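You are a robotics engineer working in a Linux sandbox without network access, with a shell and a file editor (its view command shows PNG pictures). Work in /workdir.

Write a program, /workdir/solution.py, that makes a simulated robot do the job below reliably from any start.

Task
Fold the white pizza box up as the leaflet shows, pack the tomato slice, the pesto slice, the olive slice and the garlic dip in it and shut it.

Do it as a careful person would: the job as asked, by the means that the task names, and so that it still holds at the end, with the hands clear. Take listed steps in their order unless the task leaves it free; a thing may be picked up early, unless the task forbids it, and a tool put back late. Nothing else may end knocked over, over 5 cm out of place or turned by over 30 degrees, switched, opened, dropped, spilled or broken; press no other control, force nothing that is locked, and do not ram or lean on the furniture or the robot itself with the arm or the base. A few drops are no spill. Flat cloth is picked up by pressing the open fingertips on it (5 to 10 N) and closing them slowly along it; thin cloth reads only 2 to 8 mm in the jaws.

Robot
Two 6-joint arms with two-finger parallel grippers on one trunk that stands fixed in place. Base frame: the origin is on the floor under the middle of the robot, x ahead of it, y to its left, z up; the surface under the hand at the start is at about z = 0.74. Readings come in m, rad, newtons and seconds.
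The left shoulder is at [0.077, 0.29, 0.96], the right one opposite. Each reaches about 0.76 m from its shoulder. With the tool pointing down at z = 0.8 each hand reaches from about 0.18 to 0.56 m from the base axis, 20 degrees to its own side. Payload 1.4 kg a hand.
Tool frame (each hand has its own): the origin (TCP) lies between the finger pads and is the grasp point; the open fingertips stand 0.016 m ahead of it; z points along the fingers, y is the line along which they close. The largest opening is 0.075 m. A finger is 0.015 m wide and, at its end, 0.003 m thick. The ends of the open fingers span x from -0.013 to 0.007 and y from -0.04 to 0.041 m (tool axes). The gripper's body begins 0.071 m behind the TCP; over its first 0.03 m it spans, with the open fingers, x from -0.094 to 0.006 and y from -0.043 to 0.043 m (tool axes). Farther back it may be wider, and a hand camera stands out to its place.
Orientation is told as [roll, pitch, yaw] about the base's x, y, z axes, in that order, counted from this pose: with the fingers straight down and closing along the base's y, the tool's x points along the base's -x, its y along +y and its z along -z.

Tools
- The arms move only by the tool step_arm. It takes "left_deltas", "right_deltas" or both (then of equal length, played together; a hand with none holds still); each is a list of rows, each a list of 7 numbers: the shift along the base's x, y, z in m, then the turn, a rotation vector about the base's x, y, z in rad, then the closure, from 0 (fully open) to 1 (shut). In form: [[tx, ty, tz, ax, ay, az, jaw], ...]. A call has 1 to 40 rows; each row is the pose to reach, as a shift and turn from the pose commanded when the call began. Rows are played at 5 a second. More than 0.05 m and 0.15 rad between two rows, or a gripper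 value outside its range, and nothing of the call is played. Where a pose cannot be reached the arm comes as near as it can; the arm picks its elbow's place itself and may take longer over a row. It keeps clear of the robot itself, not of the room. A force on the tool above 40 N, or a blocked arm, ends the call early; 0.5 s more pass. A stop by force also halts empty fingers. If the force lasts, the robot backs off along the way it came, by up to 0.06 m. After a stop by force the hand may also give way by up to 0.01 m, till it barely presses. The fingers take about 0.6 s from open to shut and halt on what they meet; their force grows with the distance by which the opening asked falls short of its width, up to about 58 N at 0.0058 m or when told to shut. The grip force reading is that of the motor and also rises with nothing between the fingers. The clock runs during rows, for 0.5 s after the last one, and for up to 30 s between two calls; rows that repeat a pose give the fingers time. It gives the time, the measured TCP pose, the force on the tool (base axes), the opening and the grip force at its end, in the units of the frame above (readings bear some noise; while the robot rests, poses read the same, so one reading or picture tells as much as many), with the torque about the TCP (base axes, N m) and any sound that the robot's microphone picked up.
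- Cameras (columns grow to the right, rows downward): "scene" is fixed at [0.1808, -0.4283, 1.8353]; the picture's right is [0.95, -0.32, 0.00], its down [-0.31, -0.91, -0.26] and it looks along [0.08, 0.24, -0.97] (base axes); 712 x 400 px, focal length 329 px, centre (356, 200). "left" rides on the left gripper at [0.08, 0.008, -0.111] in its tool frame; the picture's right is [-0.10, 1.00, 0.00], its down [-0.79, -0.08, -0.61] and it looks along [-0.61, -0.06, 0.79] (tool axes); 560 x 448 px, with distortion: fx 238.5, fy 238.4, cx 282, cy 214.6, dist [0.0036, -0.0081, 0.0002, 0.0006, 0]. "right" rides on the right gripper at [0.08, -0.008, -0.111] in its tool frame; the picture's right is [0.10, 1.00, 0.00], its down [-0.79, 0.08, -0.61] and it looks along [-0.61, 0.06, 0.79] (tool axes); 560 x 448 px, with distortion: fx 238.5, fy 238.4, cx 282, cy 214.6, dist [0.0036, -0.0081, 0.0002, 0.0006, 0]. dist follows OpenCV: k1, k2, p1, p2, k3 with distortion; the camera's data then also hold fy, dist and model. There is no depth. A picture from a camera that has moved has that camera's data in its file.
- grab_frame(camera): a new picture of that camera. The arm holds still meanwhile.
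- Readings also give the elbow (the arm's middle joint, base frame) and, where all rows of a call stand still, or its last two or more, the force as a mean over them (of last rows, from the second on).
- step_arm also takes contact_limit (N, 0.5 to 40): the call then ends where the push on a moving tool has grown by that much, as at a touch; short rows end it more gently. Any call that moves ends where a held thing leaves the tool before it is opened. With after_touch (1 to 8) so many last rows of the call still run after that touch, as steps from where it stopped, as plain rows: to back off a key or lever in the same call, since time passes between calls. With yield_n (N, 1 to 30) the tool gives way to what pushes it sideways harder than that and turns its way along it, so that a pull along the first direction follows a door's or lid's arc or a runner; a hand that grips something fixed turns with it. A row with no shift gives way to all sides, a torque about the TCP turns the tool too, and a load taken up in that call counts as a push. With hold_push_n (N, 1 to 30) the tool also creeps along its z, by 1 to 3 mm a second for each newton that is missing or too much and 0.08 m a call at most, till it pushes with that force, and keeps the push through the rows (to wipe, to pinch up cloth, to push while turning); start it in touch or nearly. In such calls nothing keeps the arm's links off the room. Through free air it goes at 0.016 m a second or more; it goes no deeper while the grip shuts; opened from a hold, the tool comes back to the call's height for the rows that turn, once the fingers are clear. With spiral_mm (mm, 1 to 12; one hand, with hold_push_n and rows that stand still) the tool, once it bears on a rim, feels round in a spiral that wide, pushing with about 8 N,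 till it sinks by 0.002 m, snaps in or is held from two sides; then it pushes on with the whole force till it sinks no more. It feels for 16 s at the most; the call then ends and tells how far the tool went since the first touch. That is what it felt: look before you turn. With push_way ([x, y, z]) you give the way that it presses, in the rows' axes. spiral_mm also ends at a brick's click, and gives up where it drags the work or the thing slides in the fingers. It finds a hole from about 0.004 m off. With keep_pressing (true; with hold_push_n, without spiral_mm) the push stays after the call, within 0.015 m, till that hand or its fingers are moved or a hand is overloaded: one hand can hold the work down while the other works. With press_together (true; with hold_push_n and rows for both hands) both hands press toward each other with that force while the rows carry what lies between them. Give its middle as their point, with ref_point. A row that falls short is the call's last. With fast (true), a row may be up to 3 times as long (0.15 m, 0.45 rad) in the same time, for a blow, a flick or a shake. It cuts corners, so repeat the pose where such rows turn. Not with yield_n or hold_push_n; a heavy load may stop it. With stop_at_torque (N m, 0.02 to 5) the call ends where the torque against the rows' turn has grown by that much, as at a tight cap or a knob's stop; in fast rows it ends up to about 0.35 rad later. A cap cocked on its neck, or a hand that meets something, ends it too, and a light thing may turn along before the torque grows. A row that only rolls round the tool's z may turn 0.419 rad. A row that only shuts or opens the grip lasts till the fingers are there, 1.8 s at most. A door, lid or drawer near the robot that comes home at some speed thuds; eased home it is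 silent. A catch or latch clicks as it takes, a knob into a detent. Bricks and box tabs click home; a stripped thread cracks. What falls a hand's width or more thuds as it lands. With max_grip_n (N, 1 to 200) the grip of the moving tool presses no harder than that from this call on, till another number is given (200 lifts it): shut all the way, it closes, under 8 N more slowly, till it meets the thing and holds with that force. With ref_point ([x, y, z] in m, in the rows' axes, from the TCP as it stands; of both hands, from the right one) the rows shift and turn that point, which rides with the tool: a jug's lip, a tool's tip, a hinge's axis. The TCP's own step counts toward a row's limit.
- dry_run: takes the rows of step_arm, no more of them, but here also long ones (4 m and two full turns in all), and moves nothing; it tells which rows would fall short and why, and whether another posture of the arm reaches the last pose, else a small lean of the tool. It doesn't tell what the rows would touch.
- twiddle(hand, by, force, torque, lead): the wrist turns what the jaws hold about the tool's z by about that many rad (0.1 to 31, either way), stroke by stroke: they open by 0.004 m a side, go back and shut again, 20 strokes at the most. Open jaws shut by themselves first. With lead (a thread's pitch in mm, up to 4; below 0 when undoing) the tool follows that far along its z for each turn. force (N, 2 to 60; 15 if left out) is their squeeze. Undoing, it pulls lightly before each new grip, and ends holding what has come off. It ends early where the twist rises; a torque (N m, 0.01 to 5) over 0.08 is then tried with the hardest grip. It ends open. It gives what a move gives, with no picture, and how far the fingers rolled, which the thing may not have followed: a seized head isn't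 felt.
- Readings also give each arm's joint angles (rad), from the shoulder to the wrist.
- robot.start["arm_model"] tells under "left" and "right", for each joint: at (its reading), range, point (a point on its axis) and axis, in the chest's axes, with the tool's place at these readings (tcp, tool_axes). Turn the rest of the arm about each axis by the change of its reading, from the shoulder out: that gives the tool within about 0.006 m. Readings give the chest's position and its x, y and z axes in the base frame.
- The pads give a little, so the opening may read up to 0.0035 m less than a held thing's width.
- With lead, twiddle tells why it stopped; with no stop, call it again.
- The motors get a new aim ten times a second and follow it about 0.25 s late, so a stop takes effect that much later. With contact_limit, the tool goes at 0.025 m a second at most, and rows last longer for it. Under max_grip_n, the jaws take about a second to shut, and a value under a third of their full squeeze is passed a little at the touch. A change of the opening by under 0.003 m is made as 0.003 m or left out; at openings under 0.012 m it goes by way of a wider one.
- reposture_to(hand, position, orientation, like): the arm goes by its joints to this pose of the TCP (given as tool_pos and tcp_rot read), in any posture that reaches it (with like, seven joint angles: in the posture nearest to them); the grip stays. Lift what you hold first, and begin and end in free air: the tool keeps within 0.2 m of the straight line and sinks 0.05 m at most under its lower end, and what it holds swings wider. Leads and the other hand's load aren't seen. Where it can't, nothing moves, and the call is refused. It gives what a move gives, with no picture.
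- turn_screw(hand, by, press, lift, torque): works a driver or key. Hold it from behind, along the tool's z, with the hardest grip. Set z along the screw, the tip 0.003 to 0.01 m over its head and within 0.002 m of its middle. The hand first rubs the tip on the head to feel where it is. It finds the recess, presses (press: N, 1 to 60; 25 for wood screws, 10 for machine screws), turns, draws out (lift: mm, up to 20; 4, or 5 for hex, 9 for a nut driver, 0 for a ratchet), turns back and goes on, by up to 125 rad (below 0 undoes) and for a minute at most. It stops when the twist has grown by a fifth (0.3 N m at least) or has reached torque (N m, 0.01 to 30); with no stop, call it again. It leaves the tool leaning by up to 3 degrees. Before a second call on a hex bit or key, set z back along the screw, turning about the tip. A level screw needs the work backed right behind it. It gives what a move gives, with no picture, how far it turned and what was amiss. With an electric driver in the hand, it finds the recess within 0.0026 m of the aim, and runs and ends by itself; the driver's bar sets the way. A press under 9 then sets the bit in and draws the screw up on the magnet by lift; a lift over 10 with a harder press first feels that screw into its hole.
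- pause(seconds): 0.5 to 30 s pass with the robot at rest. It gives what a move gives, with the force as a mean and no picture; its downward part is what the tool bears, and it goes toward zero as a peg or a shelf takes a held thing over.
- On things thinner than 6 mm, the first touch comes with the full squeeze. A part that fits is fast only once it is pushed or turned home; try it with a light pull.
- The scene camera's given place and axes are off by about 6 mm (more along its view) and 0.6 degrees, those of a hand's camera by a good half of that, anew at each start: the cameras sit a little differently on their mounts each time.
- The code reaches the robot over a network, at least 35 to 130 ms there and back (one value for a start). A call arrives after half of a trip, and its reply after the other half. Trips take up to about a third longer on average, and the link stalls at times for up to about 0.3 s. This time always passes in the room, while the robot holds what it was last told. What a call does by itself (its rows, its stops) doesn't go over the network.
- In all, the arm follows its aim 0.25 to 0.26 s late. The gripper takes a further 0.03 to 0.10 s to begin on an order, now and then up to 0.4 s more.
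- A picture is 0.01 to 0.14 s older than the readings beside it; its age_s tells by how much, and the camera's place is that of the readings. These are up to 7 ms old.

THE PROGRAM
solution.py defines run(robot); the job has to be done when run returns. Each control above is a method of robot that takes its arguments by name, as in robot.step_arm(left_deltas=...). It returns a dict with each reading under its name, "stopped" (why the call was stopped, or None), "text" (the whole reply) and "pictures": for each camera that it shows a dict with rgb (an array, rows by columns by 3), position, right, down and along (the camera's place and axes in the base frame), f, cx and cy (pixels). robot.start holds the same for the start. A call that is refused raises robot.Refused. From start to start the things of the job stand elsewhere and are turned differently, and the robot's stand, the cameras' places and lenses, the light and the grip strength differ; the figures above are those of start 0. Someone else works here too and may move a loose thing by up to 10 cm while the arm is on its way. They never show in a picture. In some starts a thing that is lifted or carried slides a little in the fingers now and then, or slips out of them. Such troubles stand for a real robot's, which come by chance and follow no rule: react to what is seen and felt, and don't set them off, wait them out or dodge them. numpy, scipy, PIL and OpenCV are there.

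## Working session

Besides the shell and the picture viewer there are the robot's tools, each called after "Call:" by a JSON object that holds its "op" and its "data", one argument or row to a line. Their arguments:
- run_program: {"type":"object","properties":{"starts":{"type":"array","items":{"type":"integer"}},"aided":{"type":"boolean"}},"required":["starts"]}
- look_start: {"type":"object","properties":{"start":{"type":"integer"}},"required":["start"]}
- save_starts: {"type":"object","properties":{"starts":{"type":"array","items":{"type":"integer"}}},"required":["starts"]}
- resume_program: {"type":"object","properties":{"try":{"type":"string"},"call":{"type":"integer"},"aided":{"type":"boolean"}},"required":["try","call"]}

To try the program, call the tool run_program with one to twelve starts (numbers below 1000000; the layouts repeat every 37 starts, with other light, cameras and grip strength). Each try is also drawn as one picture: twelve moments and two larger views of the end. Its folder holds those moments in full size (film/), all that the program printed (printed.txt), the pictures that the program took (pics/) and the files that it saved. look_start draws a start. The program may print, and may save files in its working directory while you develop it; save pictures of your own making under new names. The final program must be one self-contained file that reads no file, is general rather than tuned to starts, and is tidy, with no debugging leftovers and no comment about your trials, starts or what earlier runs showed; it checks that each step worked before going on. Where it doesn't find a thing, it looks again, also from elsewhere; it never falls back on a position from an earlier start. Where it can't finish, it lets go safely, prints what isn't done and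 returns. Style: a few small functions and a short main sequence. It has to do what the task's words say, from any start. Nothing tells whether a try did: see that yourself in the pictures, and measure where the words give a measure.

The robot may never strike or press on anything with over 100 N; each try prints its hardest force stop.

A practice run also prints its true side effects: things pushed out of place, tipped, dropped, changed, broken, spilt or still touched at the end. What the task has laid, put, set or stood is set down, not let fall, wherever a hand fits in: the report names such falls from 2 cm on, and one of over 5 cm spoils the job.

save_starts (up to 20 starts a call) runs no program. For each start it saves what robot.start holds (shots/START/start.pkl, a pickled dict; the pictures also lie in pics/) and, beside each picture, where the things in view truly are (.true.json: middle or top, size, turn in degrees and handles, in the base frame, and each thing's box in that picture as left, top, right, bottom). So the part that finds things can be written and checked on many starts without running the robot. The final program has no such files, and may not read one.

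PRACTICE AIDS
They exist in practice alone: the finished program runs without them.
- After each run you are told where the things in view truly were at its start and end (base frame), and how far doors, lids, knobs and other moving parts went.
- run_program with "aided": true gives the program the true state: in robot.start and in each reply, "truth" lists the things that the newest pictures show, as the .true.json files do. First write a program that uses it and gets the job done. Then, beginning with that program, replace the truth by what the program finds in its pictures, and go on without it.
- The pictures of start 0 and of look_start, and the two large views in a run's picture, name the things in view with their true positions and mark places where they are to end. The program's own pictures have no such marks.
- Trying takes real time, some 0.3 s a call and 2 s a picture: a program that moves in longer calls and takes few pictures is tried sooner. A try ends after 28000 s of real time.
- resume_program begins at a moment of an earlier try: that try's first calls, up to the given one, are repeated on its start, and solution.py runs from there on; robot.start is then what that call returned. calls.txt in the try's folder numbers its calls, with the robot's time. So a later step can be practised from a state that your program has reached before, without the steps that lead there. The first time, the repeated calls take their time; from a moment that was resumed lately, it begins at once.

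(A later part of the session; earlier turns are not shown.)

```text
===========================================================================================================================================================================================================================================================================================================================================================================================================================================================================================================================================================================================================================================================================================================================================================================================================================================================================================================================================================================================================================================================================================================================================================================================================================================================================================================================================================================================================================================================================================================================================================================================================================================================================================================================================================================================================================================================================================================================================================================================================================================================================================================================================================================================================================================================================================================================================================================================================================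========================================================================================================================================================================

start 5: the program ran to its end; ended at 1622 s after 642 calls; force stops 0; side effects: none; picture: runs/073_start5/film.png
truly, at the start (base frame, m): white pizza box middle [0.479, -0.048, 0.741], turned 172.0 degrees; tomato slice middle [0.455, 0.277, 0.749], turned 131.0 degrees; white pizza box inside top [0.479, -0.049, 0.743], turned 172.0 degrees; pesto slice middle [0.382, 0.406, 0.749], turned 118.0 degrees; olive slice middle [0.624, 0.31, 0.749], turned 163.0 degrees; garlic dip middle [0.567, 0.19, 0.751], turned -88.0 degrees; white pizza box right side middle [0.362, -0.03, 0.741], turned to 0.0 degrees (shut 90.0, open 0.0); white pizza box right front ear middle [0.38, 0.091, 0.741], turned to -0.0 degrees (shut 90.0, open 0.0); white pizza box right back ear middle [0.344, -0.152, 0.741], turned to 0.0 degrees (shut 90.0, open 0.0); white pizza box front wall middle [0.497, 0.074, 0.741], turned to -0.0 degrees (shut 90.0, open 0.0); white pizza box back wall middle [0.461, -0.17, 0.741], turned to -0.0 degrees (shut 90.0, open 0.0); white pizza box wall top middle [0.501, 0.104, 0.741], turned to -0.0 degrees (shut 90.0, open 0.0); white pizza box right lid wing middle [0.337, -0.274, 0.741], turned to 0.0 degrees (shut 90.0, open 0.0); white pizza box inner wall middle [0.505, 0.133, 0.741], turned to -0.0 degrees (shut 90.0, open 0.0); white pizza box lid middle [0.444, -0.286, 0.741], turned to 0.0 degrees (shut 90.0, open 0.0); white pizza box left side middle [0.596, -0.065, 0.741], turned to 0.0 degrees (shut 90.0, open 0.0)
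truly, at the end (base frame, m): white pizza box middle [0.38, -0.09, 0.741], turned -179.0 degrees; tomato slice middle [0.435, -0.118, 0.752], turned 2.0 degrees; white pizza box inside top [0.38, -0.091, 0.743], turned -179.0 degrees; pesto slice middle [0.328, -0.12, 0.752], turned 2.0 degrees; olive slice middle [0.381, -0.07, 0.752], turned -179.0 degrees; garlic dip middle [0.384, -0.159, 0.754], turned -135.0 degrees; white pizza box right back ear middle [0.32, -0.184, 0.768], turned to 89.5 degrees (shut 90.0, open 0.0); white pizza box back wall middle [0.383, -0.187, 0.768], turned to 87.5 degrees (shut 90.0, open 0.0); white pizza box left back ear middle [0.445, -0.181, 0.768], turned to 89.5 degrees (shut 90.0, open 0.0); white pizza box right lid wing middle [0.293, -0.095, 0.775], turned to 88.0 degrees (shut 90.0, open 0.0); white pizza box lid middle [0.381, -0.097, 0.796], turned to 91.3 degrees (shut 90.0, open 0.0); white pizza box right side middle [0.289, -0.092, 0.768], turned to 89.5 degrees (shut 90.0, open 0.0); white pizza box wall top middle [0.378, 0.004, 0.795], turned to 87.6 degrees (shut 90.0, open 0.0); white pizza box right front ear middle [0.316, 0.002, 0.768], turned to 89.6 degrees (shut 90.0, open 0.0); white pizza box front wall middle [0.378, 0.007, 0.768], turned to 89.5 degrees (shut 90.0, open 0.0); white pizza box inner wall middle [0.378, 0.0, 0.769], turned to 91.6 degrees (shut 90.0, open 0.0)
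truly, parts that move: white pizza box right side turns from 90 (shut) to 0 (open) degrees: 0 at the start, 0 to 146.1 on the way, 89.5 at the end; white pizza box right front ear turns from 90 (shut) to 0 (open) degrees: -0 at the start, -22.7 to 148.4 on the way, 89.6 at the end; white pizza box right back ear turns from 90 (shut) to 0 (open) degrees: 0 at the start, -23 to 145.3 on the way, 89.5 at the end; white pizza box front wall turns from 90 (shut) to 0 (open) degrees: -0 at the start, -0.2 to 90.5 on the way, 89.5 at the end; white pizza box back wall turns from 90 (shut) to 0 (open) degrees: -0 at the start, -0.3 to 87.5 on the way, 87.5 at the end; white pizza box wall top turns from 90 (shut) to 0 (open) degrees: -0 at the start, -0.1 to 89.7 on the way, 87.6 at the end; white pizza box right lid wing turns from 90 (shut) to 0 (open) degrees: 0 at the start, 0 to 148.1 on the way, 88 at the end; white pizza box inner wall turns from 90 (shut) to 0 (open) degrees: -0 at the start, -0 to 128.3 on the way, 91.6 at the end
=======================================================================================================================================================================================================================================================================================================================================================================================================================================================================================================================================================================================================================================================================================================================================================================================================================================================================================================================================================================================================================================================================================================================================================================================================================================================================================================================================================================================================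============================================================================================================================================================================================================================================================================================================================================================================================================================================================================================================================================================================================================================================================================================================================================================================================================================================================================================================================================================================================================================================================================================================================================================================================

start 6: the program ran to its end; ended at 1642 s after 652 calls; force stops 0; side effects: none; picture: runs/073_start6/film.png
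truly, at the start (base frame, m): white pizza box middle [0.388, -0.128, 0.741], turned -154.0 degrees; tomato slice middle [0.269, 0.141, 0.749], turned -174.0 degrees; white pizza box inside top [0.388, -0.129, 0.743], turned -154.0 degrees; pesto slice middle [0.26, 0.364, 0.749], turned -144.0 degrees; olive slice middle [0.568, 0.151, 0.749], turned -164.0 degrees; garlic dip middle [0.41, 0.23, 0.751], turned 164.0 degrees; white pizza box right front ear middle [0.228, -0.068, 0.741], turned to -0.0 degrees (shut 90.0, open 0.0); white pizza box front wall middle [0.334, -0.017, 0.741], turned to -0.0 degrees (shut 90.0, open 0.0); white pizza box wall top middle [0.322, 0.01, 0.741], turned to -0.0 degrees (shut 90.0, open 0.0); white pizza box inner wall middle [0.309, 0.037, 0.741], turned to -0.0 degrees (shut 90.0, open 0.0); white pizza box right side middle [0.281, -0.179, 0.741], turned to 0.0 degrees (shut 90.0, open 0.0); white pizza box left front ear middle [0.441, 0.034, 0.741], turned to -0.0 degrees (shut 90.0, open 0.0); white pizza box left side middle [0.494, -0.077, 0.741], turned to 0.0 degrees (shut 90.0, open 0.0); white pizza box right back ear middle [0.334, -0.289, 0.741], turned to 0.0 degrees (shut 90.0, open 0.0); white pizza box back wall middle [0.441, -0.239, 0.741], turned to -0.0 degrees (shut 90.0, open 0.0); white pizza box left back ear middle [0.547, -0.187, 0.741], turned to 0.0 degrees (shut 90.0, open 0.0)
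truly, at the end (base frame, m): white pizza box middle [0.378, -0.089, 0.741], turned -177.0 degrees; tomato slice middle [0.431, -0.117, 0.752], turned -178.0 degrees; white pizza box inside top [0.378, -0.091, 0.743], turned -177.0 degrees; pesto slice middle [0.322, -0.119, 0.752], turned -177.0 degrees; olive slice middle [0.378, -0.072, 0.752], turned -177.0 degrees; garlic dip middle [0.381, -0.158, 0.754], turned 120.0 degrees; white pizza box right back ear middle [0.32, -0.185, 0.768], turned to 89.8 degrees (shut 90.0, open 0.0); white pizza box back wall middle [0.382, -0.185, 0.768], turned to 90.2 degrees (shut 90.0, open 0.0); white pizza box left back ear middle [0.445, -0.179, 0.768], turned to 89.8 degrees (shut 90.0, open 0.0); white pizza box right lid wing middle [0.291, -0.095, 0.77], turned to 89.6 degrees (shut 90.0, open 0.0); white pizza box right side middle [0.286, -0.093, 0.768], turned to 89.5 degrees (shut 90.0, open 0.0); white pizza box lid middle [0.378, -0.094, 0.791], turned to 91.9 degrees (shut 90.0, open 0.0); white pizza box wall top middle [0.373, 0.004, 0.795], turned to 87.3 degrees (shut 90.0, open 0.0); white pizza box right front ear middle [0.311, 0.001, 0.768], turned to 89.6 degrees (shut 90.0, open 0.0); white pizza box front wall middle [0.373, 0.008, 0.768], turned to 89.5 degrees (shut 90.0, open 0.0); white pizza box inner wall middle [0.374, 0.001, 0.769], turned to 91.9 degrees (shut 90.0, open 0.0)
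truly, parts that move: white pizza box right front ear turns from 90 (shut) to 0 (open) degrees: -0 at the start, -28.3 to 149.1 on the way, 89.6 at the end; white pizza box front wall turns from 90 (shut) to 0 (open) degrees: -0 at the start, -0.2 to 90.5 on the way, 89.5 at the end; white pizza box wall top turns from 90 (shut) to 0 (open) degrees: -0 at the start, -0.1 to 89.2 on the way, 87.3 at the end; white pizza box inner wall turns from 90 (shut) to 0 (open) degrees: -0 at the start, -0 to 121.4 on the way, 91.9 at the end; white pizza box right side turns from 90 (shut) to 0 (open) degrees: 0 at the start, 0 to 148.4 on the way, 89.5 at the end; white pizza box left front ear turns from 90 (shut) to 0 (open) degrees: -0 at the start, -11.9 to 146.3 on the way, 89.6 at the end; white pizza box left side turns from 90 (shut) to 0 (open) degrees: 0 at the start, 0 to 141.8 on the way, 89.5 at the end; white pizza box right back ear turns from 90 (shut) to 0 (open) degrees: 0 at the start, -28.7 to 144.1 on the way, 89.8 at the end
=================================================================================================================================================================================================================================================================================================================================================================================================================================================================================================================================================================================================================================================================================================================================================================================================================================================================================================================================================================================================================================================================================================================================================================================================================================================================================================================================================================================================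==================================================================================================================================================================================================================================================================================================================================================================================================================================================================================================================================================================================================================================================================================================================================================================================================================================================================================================================================================================================================================================================================================================================================================================================================

start 10: the program ran to its end; ended at 1789 s after 689 calls; force stops 0; side effects: none; picture: runs/073_start10/film.png
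truly, at the start (base frame, m): white pizza box middle [0.449, -0.251, 0.741], turned 169.0 degrees; tomato slice middle [0.435, 0.062, 0.749], turned 157.0 degrees; white pizza box inside top [0.448, -0.252, 0.743], turned 169.0 degrees; pesto slice middle [0.339, 0.167, 0.749], turned 177.0 degrees; olive slice middle [0.532, 0.21, 0.749], turned 94.0 degrees; garlic dip middle [0.247, -0.073, 0.751], turned -59.0 degrees; white pizza box right front ear middle [0.357, -0.108, 0.741], turned to -0.0 degrees (shut 90.0, open 0.0); white pizza box right side middle [0.333, -0.228, 0.741], turned to 0.0 degrees (shut 90.0, open 0.0); white pizza box front wall middle [0.473, -0.13, 0.741], turned to -0.0 degrees (shut 90.0, open 0.0); white pizza box wall top middle [0.478, -0.1, 0.741], turned to -0.0 degrees (shut 90.0, open 0.0); white pizza box inner wall middle [0.484, -0.072, 0.741], turned to -0.0 degrees (shut 90.0, open 0.0); white pizza box right back ear middle [0.309, -0.348, 0.741], turned to 0.0 degrees (shut 90.0, open 0.0); white pizza box back wall middle [0.425, -0.372, 0.741], turned to -0.0 degrees (shut 90.0, open 0.0); white pizza box left front ear middle [0.588, -0.153, 0.741], turned to -0.0 degrees (shut 90.0, open 0.0); white pizza box left side middle [0.565, -0.273, 0.741], turned to 0.0 degrees (shut 90.0, open 0.0); white pizza box right lid wing middle [0.296, -0.47, 0.741], turned to 0.0 degrees (shut 90.0, open 0.0)
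truly, at the end (base frame, m): white pizza box middle [0.395, -0.097, 0.741], turned -178.0 degrees; tomato slice middle [0.45, -0.122, 0.752], turned -177.0 degrees; white pizza box inside top [0.395, -0.099, 0.743], turned -178.0 degrees; pesto slice middle [0.34, -0.121, 0.752], turned -175.0 degrees; olive slice middle [0.391, -0.077, 0.751], turned 2.0 degrees; garlic dip middle [0.395, -0.162, 0.754], turned -15.0 degrees; white pizza box right back ear middle [0.335, -0.193, 0.768], turned to 89.5 degrees (shut 90.0, open 0.0); white pizza box back wall middle [0.398, -0.195, 0.768], turned to 87.5 degrees (shut 90.0, open 0.0); white pizza box left back ear middle [0.46, -0.189, 0.768], turned to 89.5 degrees (shut 90.0, open 0.0); white pizza box right lid wing middle [0.307, -0.104, 0.775], turned to 88.8 degrees (shut 90.0, open 0.0); white pizza box lid middle [0.395, -0.105, 0.796], turned to 91.6 degrees (shut 90.0, open 0.0); white pizza box right side middle [0.303, -0.101, 0.768], turned to 89.6 degrees (shut 90.0, open 0.0); white pizza box wall top middle [0.391, -0.004, 0.795], turned to 84.4 degrees (shut 90.0, open 0.0); white pizza box right front ear middle [0.329, -0.006, 0.768], turned to 89.6 degrees (shut 90.0, open 0.0); white pizza box front wall middle [0.391, -0.001, 0.768], turned to 89.5 degrees (shut 90.0, open 0.0); white pizza box inner wall middle [0.391, -0.008, 0.769], turned to 94.8 degrees (shut 90.0, open 0.0)
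truly, parts that move: white pizza box right front ear turns from 90 (shut) to 0 (open) degrees: -0 at the start, -23.8 to 150.3 on the way, 89.6 at the end; white pizza box right side turns from 90 (shut) to 0 (open) degrees: 0 at the start, 0 to 146.5 on the way, 89.6 at the end; white pizza box front wall turns from 90 (shut) to 0 (open) degrees: -0 at the start, -0.1 to 90.6 on the way, 89.5 at the end; white pizza box wall top turns from 90 (shut) to 0 (open) degrees: -0 at the start, -0.1 to 85.9 on the way, 84.4 at the end; white pizza box inner wall turns from 90 (shut) to 0 (open) degrees: -0 at the start, -0 to 131.6 on the way, 94.8 at the end; white pizza box right back ear turns from 90 (shut) to 0 (open) degrees: 0 at the start, -24.1 to 143.8 on the way, 89.5 at the end; white pizza box back wall turns from 90 (shut) to 0 (open) degrees: -0 at the start, -0.2 to 87.5 on the way, 87.5 at the end; white pizza box left front ear turns from 90 (shut) to 0 (open) degrees: -0 at the start, -27.5 to 148.9 on the way, 89.6 at the end
==============================================================================================================================================================================================================================================================================================================================================================================================================================================================================================================================================================================================================================================================================================================================================================================================================================================================================================================================================================================================================================================================================================================================================================================================================================================================================================================================================================================================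=====================================================================================================================================================================================================================================================================================================================================================================================================================================================================================================================================================================================================================================================================================================================================================================================================================================================================================================================================================================================================================================================================================================================================================================================================

start 11: the program ran to its end; ended at 1486 s after 570 calls; force stops 0; side effects: none; picture: runs/073_start11/film.png
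truly, at the start (base frame, m): white pizza box middle [0.489, -0.209, 0.741], turned -178.0 degrees; tomato slice middle [0.404, 0.312, 0.749], turned 76.0 degrees; white pizza box inside top [0.489, -0.211, 0.743], turned -178.0 degrees; pesto slice middle [0.407, 0.156, 0.749], turned -32.0 degrees; olive slice middle [0.286, -0.09, 0.749], turned -174.0 degrees; garlic dip middle [0.585, 0.104, 0.751], turned -164.0 degrees; white pizza box right side middle [0.371, -0.214, 0.741], turned to 0.0 degrees (shut 90.0, open 0.0); white pizza box right back ear middle [0.376, -0.337, 0.741], turned to 0.0 degrees (shut 90.0, open 0.0); white pizza box right front ear middle [0.366, -0.092, 0.741], turned to -0.0 degrees (shut 90.0, open 0.0); white pizza box back wall middle [0.494, -0.333, 0.741], turned to -0.0 degrees (shut 90.0, open 0.0); white pizza box front wall middle [0.484, -0.086, 0.741], turned to -0.0 degrees (shut 90.0, open 0.0); white pizza box wall top middle [0.483, -0.056, 0.741], turned to -0.0 degrees (shut 90.0, open 0.0); white pizza box inner wall middle [0.482, -0.027, 0.741], turned to -0.0 degrees (shut 90.0, open 0.0); white pizza box right lid wing middle [0.391, -0.458, 0.741], turned to 0.0 degrees (shut 90.0, open 0.0); white pizza box left side middle [0.607, -0.205, 0.741], turned to 0.0 degrees (shut 90.0, open 0.0); white pizza box lid middle [0.499, -0.451, 0.741], turned to 0.0 degrees (shut 90.0, open 0.0)
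truly, at the end (base frame, m): white pizza box middle [0.397, -0.09, 0.741], turned -177.0 degrees; tomato slice middle [0.449, -0.115, 0.752], turned 3.0 degrees; white pizza box inside top [0.397, -0.092, 0.743], turned -177.0 degrees; pesto slice middle [0.342, -0.119, 0.752], turned 4.0 degrees; olive slice middle [0.395, -0.072, 0.752], turned -177.0 degrees; garlic dip middle [0.398, -0.157, 0.754], turned 151.0 degrees; white pizza box right back ear middle [0.339, -0.186, 0.768], turned to 89.5 degrees (shut 90.0, open 0.0); white pizza box back wall middle [0.401, -0.188, 0.768], turned to 87.5 degrees (shut 90.0, open 0.0); white pizza box left back ear middle [0.463, -0.181, 0.768], turned to 89.5 degrees (shut 90.0, open 0.0); white pizza box right lid wing middle [0.309, -0.097, 0.776], turned to 88.1 degrees (shut 90.0, open 0.0); white pizza box lid middle [0.397, -0.097, 0.797], turned to 91.2 degrees (shut 90.0, open 0.0); white pizza box right side middle [0.305, -0.094, 0.768], turned to 89.6 degrees (shut 90.0, open 0.0); white pizza box wall top middle [0.393, 0.003, 0.795], turned to 77.9 degrees (shut 90.0, open 0.0); white pizza box right front ear middle [0.33, 0.001, 0.768], turned to 89.6 degrees (shut 90.0, open 0.0); white pizza box front wall middle [0.392, 0.007, 0.768], turned to 89.6 degrees (shut 90.0, open 0.0); white pizza box inner wall middle [0.393, 0.0, 0.77], turned to 101.2 degrees (shut 90.0, open 0.0)
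truly, parts that move: white pizza box right side turns from 90 (shut) to 0 (open) degrees: 0 at the start, 0 to 143.3 on the way, 89.6 at the end; white pizza box right back ear turns from 90 (shut) to 0 (open) degrees: 0 at the start, -15.8 to 147.5 on the way, 89.5 at the end; white pizza box right front ear turns from 90 (shut) to 0 (open) degrees: -0 at the start, -15.3 to 149.4 on the way, 89.6 at the end; white pizza box back wall turns from 90 (shut) to 0 (open) degrees: -0 at the start, -0.2 to 87.5 on the way, 87.5 at the end; white pizza box front wall turns from 90 (shut) to 0 (open) degrees: -0 at the start, -0.2 to 90.6 on the way, 89.6 at the end; white pizza box wall top turns from 90 (shut) to 0 (open) degrees: -0 at the start, -0.1 to 80.2 on the way, 77.9 at the end; white pizza box inner wall turns from 90 (shut) to 0 (open) degrees: -0 at the start, -0.1 to 126.9 on the way, 101.2 at the end; white pizza box right lid wing turns from 90 (shut) to 0 (open) degrees: 0 at the start, 0 to 148.5 on the way, 88.1 at the end
================================================================================================================================================================================================================================================================================================================================================================================================================================================================================================================================================================================================================================================================================================================================================================================================================================================================================================================================================================================================================================================================================================================================================================================================================================================================================================================================================================================================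===================================================================================================================================================================================================================================================================================================================================================================================================================================================================================================================================================================================================================================================================================================================================================================================================================================================================================================================================================================================================================================================================================================================================================================================================

start 12: the program ran to its end; ended at 1646 s after 628 calls; force stops 1, the hardest at 40 N; side effects: none; picture: runs/073_start12/film.png
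truly, at the start (base frame, m): white pizza box middle [0.491, -0.165, 0.741], turned 173.0 degrees; tomato slice middle [0.349, 0.11, 0.749], turned 122.0 degrees; white pizza box inside top [0.491, -0.167, 0.743], turned 173.0 degrees; pesto slice middle [0.313, 0.307, 0.749], turned 21.0 degrees; olive slice middle [0.508, 0.21, 0.749], turned 3.0 degrees; garlic dip middle [0.507, 0.345, 0.751], turned 65.0 degrees; white pizza box right side middle [0.374, -0.152, 0.741], turned to 0.0 degrees (shut 90.0, open 0.0); white pizza box right front ear middle [0.388, -0.03, 0.741], turned to -0.0 degrees (shut 90.0, open 0.0); white pizza box right back ear middle [0.36, -0.274, 0.741], turned to 0.0 degrees (shut 90.0, open 0.0); white pizza box front wall middle [0.506, -0.043, 0.741], turned to -0.0 degrees (shut 90.0, open 0.0); white pizza box wall top middle [0.509, -0.013, 0.741], turned to -0.0 degrees (shut 90.0, open 0.0); white pizza box inner wall middle [0.512, 0.016, 0.741], turned to -0.0 degrees (shut 90.0, open 0.0); white pizza box back wall middle [0.477, -0.288, 0.741], turned to -0.0 degrees (shut 90.0, open 0.0); white pizza box right lid wing middle [0.356, -0.396, 0.741], turned to 0.0 degrees (shut 90.0, open 0.0); white pizza box left side middle [0.609, -0.179, 0.741], turned to 0.0 degrees (shut 90.0, open 0.0); white pizza box left front ear middle [0.623, -0.057, 0.741], turned to -0.0 degrees (shut 90.0, open 0.0)
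truly, at the end (base frame, m): white pizza box middle [0.395, -0.089, 0.741], turned -179.0 degrees; tomato slice middle [0.448, -0.115, 0.752], turned 1.0 degrees; white pizza box inside top [0.395, -0.091, 0.743], turned -179.0 degrees; pesto slice middle [0.34, -0.118, 0.752], turned 2.0 degrees; olive slice middle [0.394, -0.072, 0.752], turned 1.0 degrees; garlic dip middle [0.398, -0.155, 0.754], turned 18.0 degrees; white pizza box right back ear middle [0.334, -0.184, 0.768], turned to 89.8 degrees (shut 90.0, open 0.0); white pizza box back wall middle [0.396, -0.186, 0.768], turned to 90.3 degrees (shut 90.0, open 0.0); white pizza box left back ear middle [0.458, -0.182, 0.768], turned to 89.8 degrees (shut 90.0, open 0.0); white pizza box right lid wing middle [0.307, -0.093, 0.77], turned to 88.0 degrees (shut 90.0, open 0.0); white pizza box right side middle [0.303, -0.091, 0.768], turned to 89.5 degrees (shut 90.0, open 0.0); white pizza box lid middle [0.395, -0.094, 0.791], turned to 91.8 degrees (shut 90.0, open 0.0); white pizza box wall top middle [0.393, 0.004, 0.795], turned to 89.8 degrees (shut 90.0, open 0.0); white pizza box right front ear middle [0.331, 0.003, 0.768], turned to 89.6 degrees (shut 90.0, open 0.0); white pizza box front wall middle [0.393, 0.008, 0.768], turned to 89.5 degrees (shut 90.0, open 0.0); white pizza box inner wall middle [0.393, 0.0, 0.768], turned to 89.4 degrees (shut 90.0, open 0.0)
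truly, parts that move: white pizza box right side turns from 90 (shut) to 0 (open) degrees: 0 at the start, 0 to 143.6 on the way, 89.5 at the end; white pizza box right front ear turns from 90 (shut) to 0 (open) degrees: -0 at the start, -16.4 to 147.2 on the way, 89.6 at the end; white pizza box right back ear turns from 90 (shut) to 0 (open) degrees: 0 at the start, -16.7 to 146.4 on the way, 89.8 at the end; white pizza box front wall turns from 90 (shut) to 0 (open) degrees: -0 at the start, -0.1 to 90.5 on the way, 89.5 at the end; white pizza box wall top turns from 90 (shut) to 0 (open) degrees: -0 at the start, -0.1 to 90.4 on the way, 89.8 at the end; white pizza box inner wall turns from 90 (shut) to 0 (open) degrees: -0 at the start, -0 to 112 on the way, 89.4 at the end; white pizza box back wall turns from 90 (shut) to 0 (open) degrees: -0 at the start, -0.2 to 90.3 on the way, 90.3 at the end; white pizza box right lid wing turns from 90 (shut) to 0 (open) degrees: 0 at the start, 0 to 146.5 on the way, 88 at the end
=======================================================================================================================================================================================================================================================================================================================================================================================================================================================================================================================================================================================================================================================================================================================================================================================================================================================================================================================================================================================================================================================================================================================================================================================================================================================================================================================================================================================================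============================================================================================================================================================================================================================================================================================================================================================================================================================================================================================================================================================================================================================================================================================================================================================================================================================================================================================================================================================================================================================================================================================================================================================================================

start 13: the program ran to its end; ended at 1880 s after 727 calls; force stops 3, the hardest at 56 N; side effects: none; picture: runs/073_start13/film.png
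truly, at the start (base frame, m): white pizza box middle [0.474, -0.077, 0.741], turned 159.0 degrees; tomato slice middle [0.337, 0.147, 0.749], turned -81.0 degrees; white pizza box inside top [0.473, -0.079, 0.743], turned 159.0 degrees; pesto slice middle [0.378, 0.3, 0.749], turned -5.0 degrees; olive slice middle [0.679, 0.194, 0.749], turned 92.0 degrees; garlic dip middle [0.564, 0.331, 0.751], turned 96.0 degrees; white pizza box right side middle [0.364, -0.034, 0.741], turned to 0.0 degrees (shut 90.0, open 0.0); white pizza box right back ear middle [0.319, -0.148, 0.741], turned to 0.0 degrees (shut 90.0, open 0.0); white pizza box right front ear middle [0.408, 0.08, 0.741], turned to -0.0 degrees (shut 90.0, open 0.0); white pizza box back wall middle [0.429, -0.192, 0.741], turned to -0.0 degrees (shut 90.0, open 0.0); white pizza box right lid wing middle [0.284, -0.266, 0.741], turned to 0.0 degrees (shut 90.0, open 0.0); white pizza box front wall middle [0.519, 0.038, 0.741], turned to -0.0 degrees (shut 90.0, open 0.0); white pizza box inner wall middle [0.54, 0.093, 0.741], turned to -0.0 degrees (shut 90.0, open 0.0); white pizza box wall top middle [0.529, 0.066, 0.741], turned to -0.0 degrees (shut 90.0, open 0.0); white pizza box lid middle [0.386, -0.302, 0.741], turned to 0.0 degrees (shut 90.0, open 0.0); white pizza box left side middle [0.584, -0.12, 0.741], turned to 0.0 degrees (shut 90.0, open 0.0)
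truly, at the end (base frame, m): white pizza box middle [0.403, -0.083, 0.741], turned -178.0 degrees; tomato slice middle [0.46, -0.108, 0.752], turned -178.0 degrees; white pizza box inside top [0.403, -0.084, 0.743], turned -178.0 degrees; pesto slice middle [0.348, -0.112, 0.752], turned 1.0 degrees; olive slice middle [0.402, -0.068, 0.752], turned 2.0 degrees; garlic dip middle [0.405, -0.152, 0.754], turned 67.0 degrees; white pizza box lid flap middle [0.411, -0.351, 0.91], turned to 74.8 degrees (shut 90.0, open 0.0); white pizza box right lid wing middle [0.322, -0.285, 0.847], turned to 89.9 degrees (shut 90.0, open 0.0); white pizza box lid middle [0.41, -0.293, 0.829], turned to 13.0 degrees (shut 90.0, open 0.0); white pizza box left lid wing middle [0.5, -0.279, 0.847], turned to 79.4 degrees (shut 90.0, open 0.0); white pizza box right back ear middle [0.344, -0.179, 0.768], turned to 87.8 degrees (shut 90.0, open 0.0); white pizza box back wall middle [0.407, -0.203, 0.755], turned to 29.3 degrees (shut 90.0, open 0.0); white pizza box left back ear middle [0.469, -0.174, 0.768], turned to 89.8 degrees (shut 90.0, open 0.0); white pizza box right side middle [0.311, -0.086, 0.768], turned to 89.2 degrees (shut 90.0, open 0.0); white pizza box wall top middle [0.4, 0.011, 0.795], turned to 88.8 degrees (shut 90.0, open 0.0); white pizza box right front ear middle [0.338, 0.009, 0.768], turned to 89.6 degrees (shut 90.0, open 0.0)
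truly, parts that move: white pizza box right side turns from 90 (shut) to 0 (open) degrees: 0 at the start, 0 to 143.8 on the way, 89.2 at the end; white pizza box right back ear turns from 90 (shut) to 0 (open) degrees: 0 at the start, -20.6 to 147.8 on the way, 87.8 at the end; white pizza box right front ear turns from 90 (shut) to 0 (open) degrees: -0 at the start, -20.5 to 150.2 on the way, 89.6 at the end; white pizza box back wall turns from 90 (shut) to 0 (open) degrees: -0 at the start, -0.3 to 40 on the way, 29.3 at the end; white pizza box right lid wing turns from 90 (shut) to 0 (open) degrees: 0 at the start, 0 to 150.8 on the way, 89.9 at the end; white pizza box front wall turns from 90 (shut) to 0 (open) degrees: -0 at the start, -0.1 to 90.5 on the way, 89.5 at the end; white pizza box inner wall turns from 90 (shut) to 0 (open) degrees: -0 at the start, -0.1 to 109 on the way, 90.4 at the end; white pizza box wall top turns from 90 (shut) to 0 (open) degrees: -0 at the start, -0.2 to 92.5 on the way, 88.8 at the end
=====================================================================================================================================================================================================================================================================================================================================================================================================================================================================================================================================================================================================================================================================================================================================================================================================================================================================================================================================================================================================================================================================================================================================================================================================================================================================================================================================================================================================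==============================================================================================================================================================================================================================================================================================================================================================================================================================================================================================================================================================================================================================================================================================================================================================================================================================================================================================================================================================================================================================================================================================================================================================================================

start 14: the program ran to its end; ended at 1381 s after 545 calls; force stops 2, the hardest at 43 N; side effects: none; picture: runs/073_start14/film.png
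truly, at the start (base frame, m): white pizza box middle [0.434, -0.385, 0.741], turned 175.0 degrees; tomato slice middle [0.358, 0.06, 0.749], turned -32.0 degrees; white pizza box inside top [0.433, -0.386, 0.743], turned 175.0 degrees; pesto slice middle [0.589, -0.084, 0.749], turned -131.0 degrees; olive slice middle [0.629, 0.153, 0.749], turned -18.0 degrees; garlic dip middle [0.379, -0.059, 0.751], turned 125.0 degrees; white pizza box right front ear middle [0.328, -0.252, 0.741], turned to -0.0 degrees (shut 90.0, open 0.0); white pizza box front wall middle [0.445, -0.262, 0.741], turned to -0.0 degrees (shut 90.0, open 0.0); white pizza box right side middle [0.316, -0.374, 0.741], turned to 0.0 degrees (shut 90.0, open 0.0); white pizza box wall top middle [0.448, -0.232, 0.741], turned to -0.0 degrees (shut 90.0, open 0.0); white pizza box inner wall middle [0.451, -0.203, 0.741], turned to -0.0 degrees (shut 90.0, open 0.0); white pizza box left front ear middle [0.563, -0.274, 0.741], turned to -0.0 degrees (shut 90.0, open 0.0); white pizza box right back ear middle [0.304, -0.496, 0.741], turned to 0.0 degrees (shut 90.0, open 0.0); white pizza box left side middle [0.551, -0.396, 0.741], turned to 0.0 degrees (shut 90.0, open 0.0); white pizza box back wall middle [0.422, -0.507, 0.741], turned to -0.0 degrees (shut 90.0, open 0.0); white pizza box left back ear middle [0.539, -0.518, 0.741], turned to 0.0 degrees (shut 90.0, open 0.0)
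truly, at the end (base frame, m): white pizza box middle [0.379, -0.097, 0.741], turned -180.0 degrees; tomato slice middle [0.306, 0.248, 0.749], turned 11.0 degrees; white pizza box inside top [0.379, -0.098, 0.743], turned -180.0 degrees; pesto slice middle [0.466, 0.236, 0.749], turned -169.0 degrees; olive slice middle [0.544, 0.24, 0.749], turned 11.0 degrees; garlic dip middle [0.388, 0.245, 0.751], turned 107.0 degrees; white pizza box inner wall middle [0.378, 0.017, 0.806], turned to 57.0 degrees (shut 90.0, open 0.0); white pizza box wall top middle [0.378, 0.035, 0.785], turned to 30.0 degrees (shut 90.0, open 0.0); white pizza box right front ear middle [0.315, -0.003, 0.769], turned to 87.6 degrees (shut 90.0, open 0.0); white pizza box front wall middle [0.378, 0.017, 0.762], turned to 48.9 degrees (shut 90.0, open 0.0); white pizza box left front ear middle [0.443, -0.002, 0.771], turned to 87.3 degrees (shut 90.0, open 0.0); white pizza box right side middle [0.286, -0.097, 0.768], turned to 87.8 degrees (shut 90.0, open 0.0); white pizza box left side middle [0.473, -0.096, 0.768], turned to 83.4 degrees (shut 90.0, open 0.0); white pizza box right back ear middle [0.282, -0.22, 0.768], turned to -10.0 degrees (shut 90.0, open 0.0); white pizza box back wall middle [0.38, -0.22, 0.742], turned to 0.2 degrees (shut 90.0, open 0.0); white pizza box left back ear middle [0.474, -0.219, 0.768], turned to 0.2 degrees (shut 90.0, open 0.0)
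truly, parts that move: white pizza box right front ear turns from 90 (shut) to 0 (open) degrees: -0 at the start, -27.6 to 147.4 on the way, 87.6 at the end; white pizza box front wall turns from 90 (shut) to 0 (open) degrees: -0 at the start, -0.2 to 89.9 on the way, 48.9 at the end; white pizza box right side turns from 90 (shut) to 0 (open) degrees: 0 at the start, 0 to 147.9 on the way, 87.8 at the end; white pizza box wall top turns from 90 (shut) to 0 (open) degrees: -0 at the start, -0.1 to 59.5 on the way, 30 at the end; white pizza box inner wall turns from 90 (shut) to 0 (open) degrees: -0 at the start, -0.1 to 113.3 on the way, 57 at the end; white pizza box left front ear turns from 90 (shut) to 0 (open) degrees: -0 at the start, -9.4 to 148.5 on the way, 87.3 at the end; white pizza box right back ear turns from 90 (shut) to 0 (open) degrees: 0 at the start, -27.8 to 0.8 on the way, -10 at the end; white pizza box left side turns from 90 (shut) to 0 (open) degrees: 0 at the start, 0 to 140.6 on the way, 83.4 at the end
=======================================================================================================================================================================================================================================================================================================================================================================================================================================================================================================================================================================================================================================================================================================================================================================================================================================================================================================================================================================================================================================================================================================================================================================================================================================================================================================================================================================================================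============================================================================================================================================================================================================================================================================================================================================================================================================================================================================================================================================================================================================================================================================================================================================================================================================================================================================================================================================================================================================================================================================================================================================================================================

start 15: the program ran to its end; ended at 1657 s after 629 calls; force stops 0; side effects: pesto slice was let fall 3 cm into its place; picture: runs/073_start15/film.png
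truly, at the start (base frame, m): white pizza box middle [0.393, -0.274, 0.741], turned -162.0 degrees; tomato slice middle [0.282, 0.219, 0.749], turned -92.0 degrees; white pizza box inside top [0.394, -0.276, 0.743], turned -162.0 degrees; pesto slice middle [0.266, 0.038, 0.749], turned -163.0 degrees; olive slice middle [0.47, 0.021, 0.749], turned -68.0 degrees; garlic dip middle [0.397, 0.125, 0.751], turned 91.0 degrees; white pizza box right side middle [0.28, -0.31, 0.741], turned to 0.0 degrees (shut 90.0, open 0.0); white pizza box right front ear middle [0.244, -0.193, 0.741], turned to 0.0 degrees (shut 90.0, open 0.0); white pizza box front wall middle [0.356, -0.157, 0.741], turned to 0.0 degrees (shut 90.0, open 0.0); white pizza box wall top middle [0.347, -0.128, 0.742], turned to -0.0 degrees (shut 90.0, open 0.0); white pizza box inner wall middle [0.338, -0.1, 0.742], turned to 0.0 degrees (shut 90.0, open 0.0); white pizza box left side middle [0.506, -0.239, 0.741], turned to 0.0 degrees (shut 90.0, open 0.0); white pizza box right back ear middle [0.318, -0.427, 0.741], turned to 0.0 degrees (shut 90.0, open 0.0); white pizza box left front ear middle [0.469, -0.122, 0.742], turned to -0.0 degrees (shut 90.0, open 0.0); white pizza box back wall middle [0.43, -0.392, 0.741], turned to 0.0 degrees (shut 90.0, open 0.0); white pizza box left back ear middle [0.543, -0.355, 0.741], turned to 0.0 degrees (shut 90.0, open 0.0)
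truly, at the end (base frame, m): white pizza box middle [0.397, -0.097, 0.741], turned -179.0 degrees; tomato slice middle [0.452, -0.12, 0.752], turned -180.0 degrees; white pizza box inside top [0.397, -0.099, 0.743], turned -179.0 degrees; pesto slice middle [0.346, -0.126, 0.75], turned -180.0 degrees; olive slice middle [0.398, -0.076, 0.752], turned -179.0 degrees; garlic dip middle [0.399, -0.162, 0.754], turned 45.0 degrees; white pizza box right back ear middle [0.336, -0.191, 0.768], turned to 89.6 degrees (shut 90.0, open 0.0); white pizza box back wall middle [0.398, -0.194, 0.768], turned to 89.8 degrees (shut 90.0, open 0.0); white pizza box left back ear middle [0.46, -0.19, 0.768], turned to 89.6 degrees (shut 90.0, open 0.0); white pizza box right lid wing middle [0.31, -0.1, 0.77], turned to 88.5 degrees (shut 90.0, open 0.0); white pizza box lid middle [0.397, -0.102, 0.791], turned to 92.1 degrees (shut 90.0, open 0.0); white pizza box right side middle [0.305, -0.098, 0.768], turned to 89.6 degrees (shut 90.0, open 0.0); white pizza box wall top middle [0.396, -0.004, 0.795], turned to 82.5 degrees (shut 90.0, open 0.0); white pizza box right front ear middle [0.334, -0.004, 0.768], turned to 89.6 degrees (shut 90.0, open 0.0); white pizza box front wall middle [0.396, 0.0, 0.768], turned to 89.5 degrees (shut 90.0, open 0.0); white pizza box inner wall middle [0.396, -0.008, 0.769], turned to 96.7 degrees (shut 90.0, open 0.0)
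truly, parts that move: white pizza box right side turns from 90 (shut) to 0 (open) degrees: 0 at the start, 0 to 143.5 on the way, 89.6 at the end; white pizza box right front ear turns from 90 (shut) to 0 (open) degrees: 0 at the start, -20.1 to 149.3 on the way, 89.6 at the end; white pizza box front wall turns from 90 (shut) to 0 (open) degrees: 0 at the start, -0.1 to 90.5 on the way, 89.5 at the end; white pizza box wall top turns from 90 (shut) to 0 (open) degrees: -0 at the start, -0.1 to 83.6 on the way, 82.5 at the end; white pizza box inner wall turns from 90 (shut) to 0 (open) degrees: 0 at the start, -0.1 to 127.2 on the way, 96.7 at the end; white pizza box left side turns from 90 (shut) to 0 (open) degrees: 0 at the start, 0 to 141.9 on the way, 89.5 at the end; white pizza box right back ear turns from 90 (shut) to 0 (open) degrees: 0 at the start, -20.1 to 146.6 on the way, 89.6 at the end; white pizza box left front ear turns from 90 (shut) to 0 (open) degrees: -0 at the start, -12 to 150 on the way, 89.6 at the end
======================================================================================================================================================================================================================================================================================================================================================================================================================================================================================================================================================================================================================================================================================================================================================================================================================================================================================================================================================================================================================================================================================================================================================================================================================================================================================================================================================================================================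=============================================================================================================================================================================================================================================================================================================================================================================================================================================================================================================================================================================================================================================================================================================================================================================================================================================================================================================================================================================================================================================================================================================================================================================================

start 16: the program ran to its end; ended at 1464 s after 546 calls; force stops 0; side effects: none; picture: runs/073_start16/film.png
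truly, at the start (base frame, m): white pizza box middle [0.389, -0.138, 0.741], turned 172.0 degrees; tomato slice middle [0.422, 0.136, 0.749], turned 82.0 degrees; white pizza box inside top [0.389, -0.139, 0.743], turned 172.0 degrees; pesto slice middle [0.345, 0.231, 0.749], turned 108.0 degrees; olive slice middle [0.561, 0.091, 0.749], turned 76.0 degrees; garlic dip middle [0.665, 0.252, 0.751], turned -143.0 degrees; white pizza box right front ear middle [0.289, 0.0, 0.741], turned to -0.0 degrees (shut 90.0, open 0.0); white pizza box right side middle [0.272, -0.121, 0.741], turned to 0.0 degrees (shut 90.0, open 0.0); white pizza box inner wall middle [0.415, 0.043, 0.741], turned to -0.0 degrees (shut 90.0, open 0.0); white pizza box front wall middle [0.406, -0.016, 0.741], turned to -0.0 degrees (shut 90.0, open 0.0); white pizza box wall top middle [0.411, 0.014, 0.741], turned to -0.0 degrees (shut 90.0, open 0.0); white pizza box right back ear middle [0.255, -0.243, 0.741], turned to 0.0 degrees (shut 90.0, open 0.0); white pizza box back wall middle [0.372, -0.26, 0.741], turned to -0.0 degrees (shut 90.0, open 0.0); white pizza box left front ear middle [0.523, -0.033, 0.741], turned to -0.0 degrees (shut 90.0, open 0.0); white pizza box left side middle [0.506, -0.154, 0.741], turned to 0.0 degrees (shut 90.0, open 0.0); white pizza box left back ear middle [0.489, -0.276, 0.741], turned to 0.0 degrees (shut 90.0, open 0.0)
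truly, at the end (base frame, m): white pizza box middle [0.386, -0.091, 0.741], turned -178.0 degrees; tomato slice middle [0.44, -0.115, 0.752], turned 2.0 degrees; white pizza box inside top [0.386, -0.093, 0.743], turned -178.0 degrees; pesto slice middle [0.331, -0.124, 0.752], turned 2.0 degrees; olive slice middle [0.386, -0.074, 0.752], turned 2.0 degrees; garlic dip middle [0.388, -0.161, 0.754], turned 129.0 degrees; white pizza box right back ear middle [0.327, -0.187, 0.768], turned to 89.5 degrees (shut 90.0, open 0.0); white pizza box back wall middle [0.389, -0.189, 0.768], turned to 88.6 degrees (shut 90.0, open 0.0); white pizza box left back ear middle [0.451, -0.183, 0.768], turned to 89.5 degrees (shut 90.0, open 0.0); white pizza box right lid wing middle [0.298, -0.097, 0.773], turned to 88.0 degrees (shut 90.0, open 0.0); white pizza box lid middle [0.386, -0.098, 0.794], turned to 91.6 degrees (shut 90.0, open 0.0); white pizza box right side middle [0.294, -0.095, 0.768], turned to 89.5 degrees (shut 90.0, open 0.0); white pizza box wall top middle [0.382, 0.002, 0.795], turned to 87.8 degrees (shut 90.0, open 0.0); white pizza box right front ear middle [0.32, 0.0, 0.768], turned to 89.6 degrees (shut 90.0, open 0.0); white pizza box front wall middle [0.382, 0.005, 0.768], turned to 89.5 degrees (shut 90.0, open 0.0); white pizza box inner wall middle [0.383, -0.002, 0.769], turned to 91.4 degrees (shut 90.0, open 0.0)
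truly, parts that move: white pizza box right front ear turns from 90 (shut) to 0 (open) degrees: -0 at the start, -22.7 to 149.9 on the way, 89.6 at the end; white pizza box right side turns from 90 (shut) to 0 (open) degrees: 0 at the start, 0 to 146.3 on the way, 89.5 at the end; white pizza box inner wall turns from 90 (shut) to 0 (open) degrees: -0 at the start, -0 to 132.2 on the way, 91.4 at the end; white pizza box front wall turns from 90 (shut) to 0 (open) degrees: -0 at the start, -0.1 to 90.6 on the way, 89.5 at the end; white pizza box wall top turns from 90 (shut) to 0 (open) degrees: -0 at the start, -0.1 to 89.9 on the way, 87.8 at the end; white pizza box right back ear turns from 90 (shut) to 0 (open) degrees: 0 at the start, -23 to 148.5 on the way, 89.5 at the end; white pizza box back wall turns from 90 (shut) to 0 (open) degrees: -0 at the start, -0.2 to 88.6 on the way, 88.6 at the end; white pizza box left front ear turns from 90 (shut) to 0 (open) degrees: -0 at the start, -27.1 to 151.3 on the way, 89.6 at the end
================================================================================================================================================================================================================================================================================================================================================================================================================================================================================================================================================================================================================================================================================================================================================================================================================================================================================================================================================================================================================================================================================================================================================================================================================================================================================================================================================================================================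===================================================================================================================================================================================================================================================================================================================================================================================================================================================================================================================================================================================================================================================================================================================================================================================================================================================================================================================================================================================================================================================================================================================================================================================================

start 17: the program ran to its end; ended at 1579 s after 608 calls; force stops 3, the hardest at 40 N; side effects: none; picture: runs/073_start17/film.png
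truly, at the start (base frame, m): white pizza box middle [0.411, -0.225, 0.741], turned -155.0 degrees; tomato slice middle [0.248, 0.057, 0.749], turned -168.0 degrees; white pizza box inside top [0.411, -0.226, 0.743], turned -155.0 degrees; pesto slice middle [0.299, 0.264, 0.749], turned 119.0 degrees; olive slice middle [0.444, 0.127, 0.749], turned -87.0 degrees; garlic dip middle [0.362, 0.039, 0.751], turned -154.0 degrees; white pizza box right front ear middle [0.252, -0.164, 0.741], turned to -0.0 degrees (shut 90.0, open 0.0); white pizza box front wall middle [0.359, -0.113, 0.741], turned to -0.0 degrees (shut 90.0, open 0.0); white pizza box wall top middle [0.346, -0.086, 0.741], turned to -0.0 degrees (shut 90.0, open 0.0); white pizza box inner wall middle [0.333, -0.059, 0.741], turned to -0.0 degrees (shut 90.0, open 0.0); white pizza box right side middle [0.304, -0.275, 0.741], turned to 0.0 degrees (shut 90.0, open 0.0); white pizza box left front ear middle [0.466, -0.064, 0.741], turned to -0.0 degrees (shut 90.0, open 0.0); white pizza box left side middle [0.518, -0.175, 0.741], turned to 0.0 degrees (shut 90.0, open 0.0); white pizza box right back ear middle [0.356, -0.386, 0.741], turned to 0.0 degrees (shut 90.0, open 0.0); white pizza box back wall middle [0.463, -0.337, 0.741], turned to -0.0 degrees (shut 90.0, open 0.0); white pizza box left back ear middle [0.57, -0.286, 0.741], turned to 0.0 degrees (shut 90.0, open 0.0)
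truly, at the end (base frame, m): white pizza box middle [0.391, -0.096, 0.741], turned -179.0 degrees; tomato slice middle [0.444, -0.124, 0.752], turned -179.0 degrees; white pizza box inside top [0.391, -0.098, 0.743], turned -179.0 degrees; pesto slice middle [0.336, -0.122, 0.752], turned 1.0 degrees; olive slice middle [0.389, -0.077, 0.752], turned -179.0 degrees; garlic dip middle [0.391, -0.165, 0.754], turned 145.0 degrees; white pizza box right back ear middle [0.33, -0.19, 0.768], turned to 89.5 degrees (shut 90.0, open 0.0); white pizza box back wall middle [0.392, -0.194, 0.768], turned to 87.5 degrees (shut 90.0, open 0.0); white pizza box left back ear middle [0.455, -0.189, 0.768], turned to 89.5 degrees (shut 90.0, open 0.0); white pizza box right lid wing middle [0.305, -0.1, 0.775], turned to 90.8 degrees (shut 90.0, open 0.0); white pizza box lid middle [0.391, -0.103, 0.796], turned to 91.3 degrees (shut 90.0, open 0.0); white pizza box right side middle [0.3, -0.097, 0.768], turned to 89.5 degrees (shut 90.0, open 0.0); white pizza box wall top middle [0.39, -0.003, 0.795], turned to 78.7 degrees (shut 90.0, open 0.0); white pizza box right front ear middle [0.328, -0.003, 0.768], turned to 89.6 degrees (shut 90.0, open 0.0); white pizza box front wall middle [0.39, 0.001, 0.768], turned to 89.6 degrees (shut 90.0, open 0.0); white pizza box inner wall middle [0.39, -0.006, 0.77], turned to 100.4 degrees (shut 90.0, open 0.0)
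truly, parts that move: white pizza box right front ear turns from 90 (shut) to 0 (open) degrees: -0 at the start, -23.7 to 148.5 on the way, 89.6 at the end; white pizza box front wall turns from 90 (shut) to 0 (open) degrees: -0 at the start, -0.1 to 90.6 on the way, 89.6 at the end; white pizza box wall top turns from 90 (shut) to 0 (open) degrees: -0 at the start, -0.1 to 80.5 on the way, 78.7 at the end; white pizza box inner wall turns from 90 (shut) to 0 (open) degrees: -0 at the start, -0.1 to 122.1 on the way, 100.4 at the end; white pizza box right side turns from 90 (shut) to 0 (open) degrees: 0 at the start, 0 to 146.6 on the way, 89.5 at the end; white pizza box left front ear turns from 90 (shut) to 0 (open) degrees: -0 at the start, -7.9 to 151.8 on the way, 89.6 at the end; white pizza box left side turns from 90 (shut) to 0 (open) degrees: 0 at the start, 0 to 139.9 on the way, 89.6 at the end; white pizza box right back ear turns from 90 (shut) to 0 (open) degrees: 0 at the start, -23.9 to 147 on the way, 89.5 at the end
=================================================================================================================================================================================================================================================================================================================================================================================================================================================================================================================================================================================================================================================================================================================================================================================================================================================================================================================================================================================================================================================================================================================================================================================================================================================================================================================================================================================================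==================================================================================================================================================================================================================================================================================================================================================================================================================================================================================================================================================================================================================================================================================================================================================================================================================================================================================================================================================================================================================================================================================================================================================================================================
```

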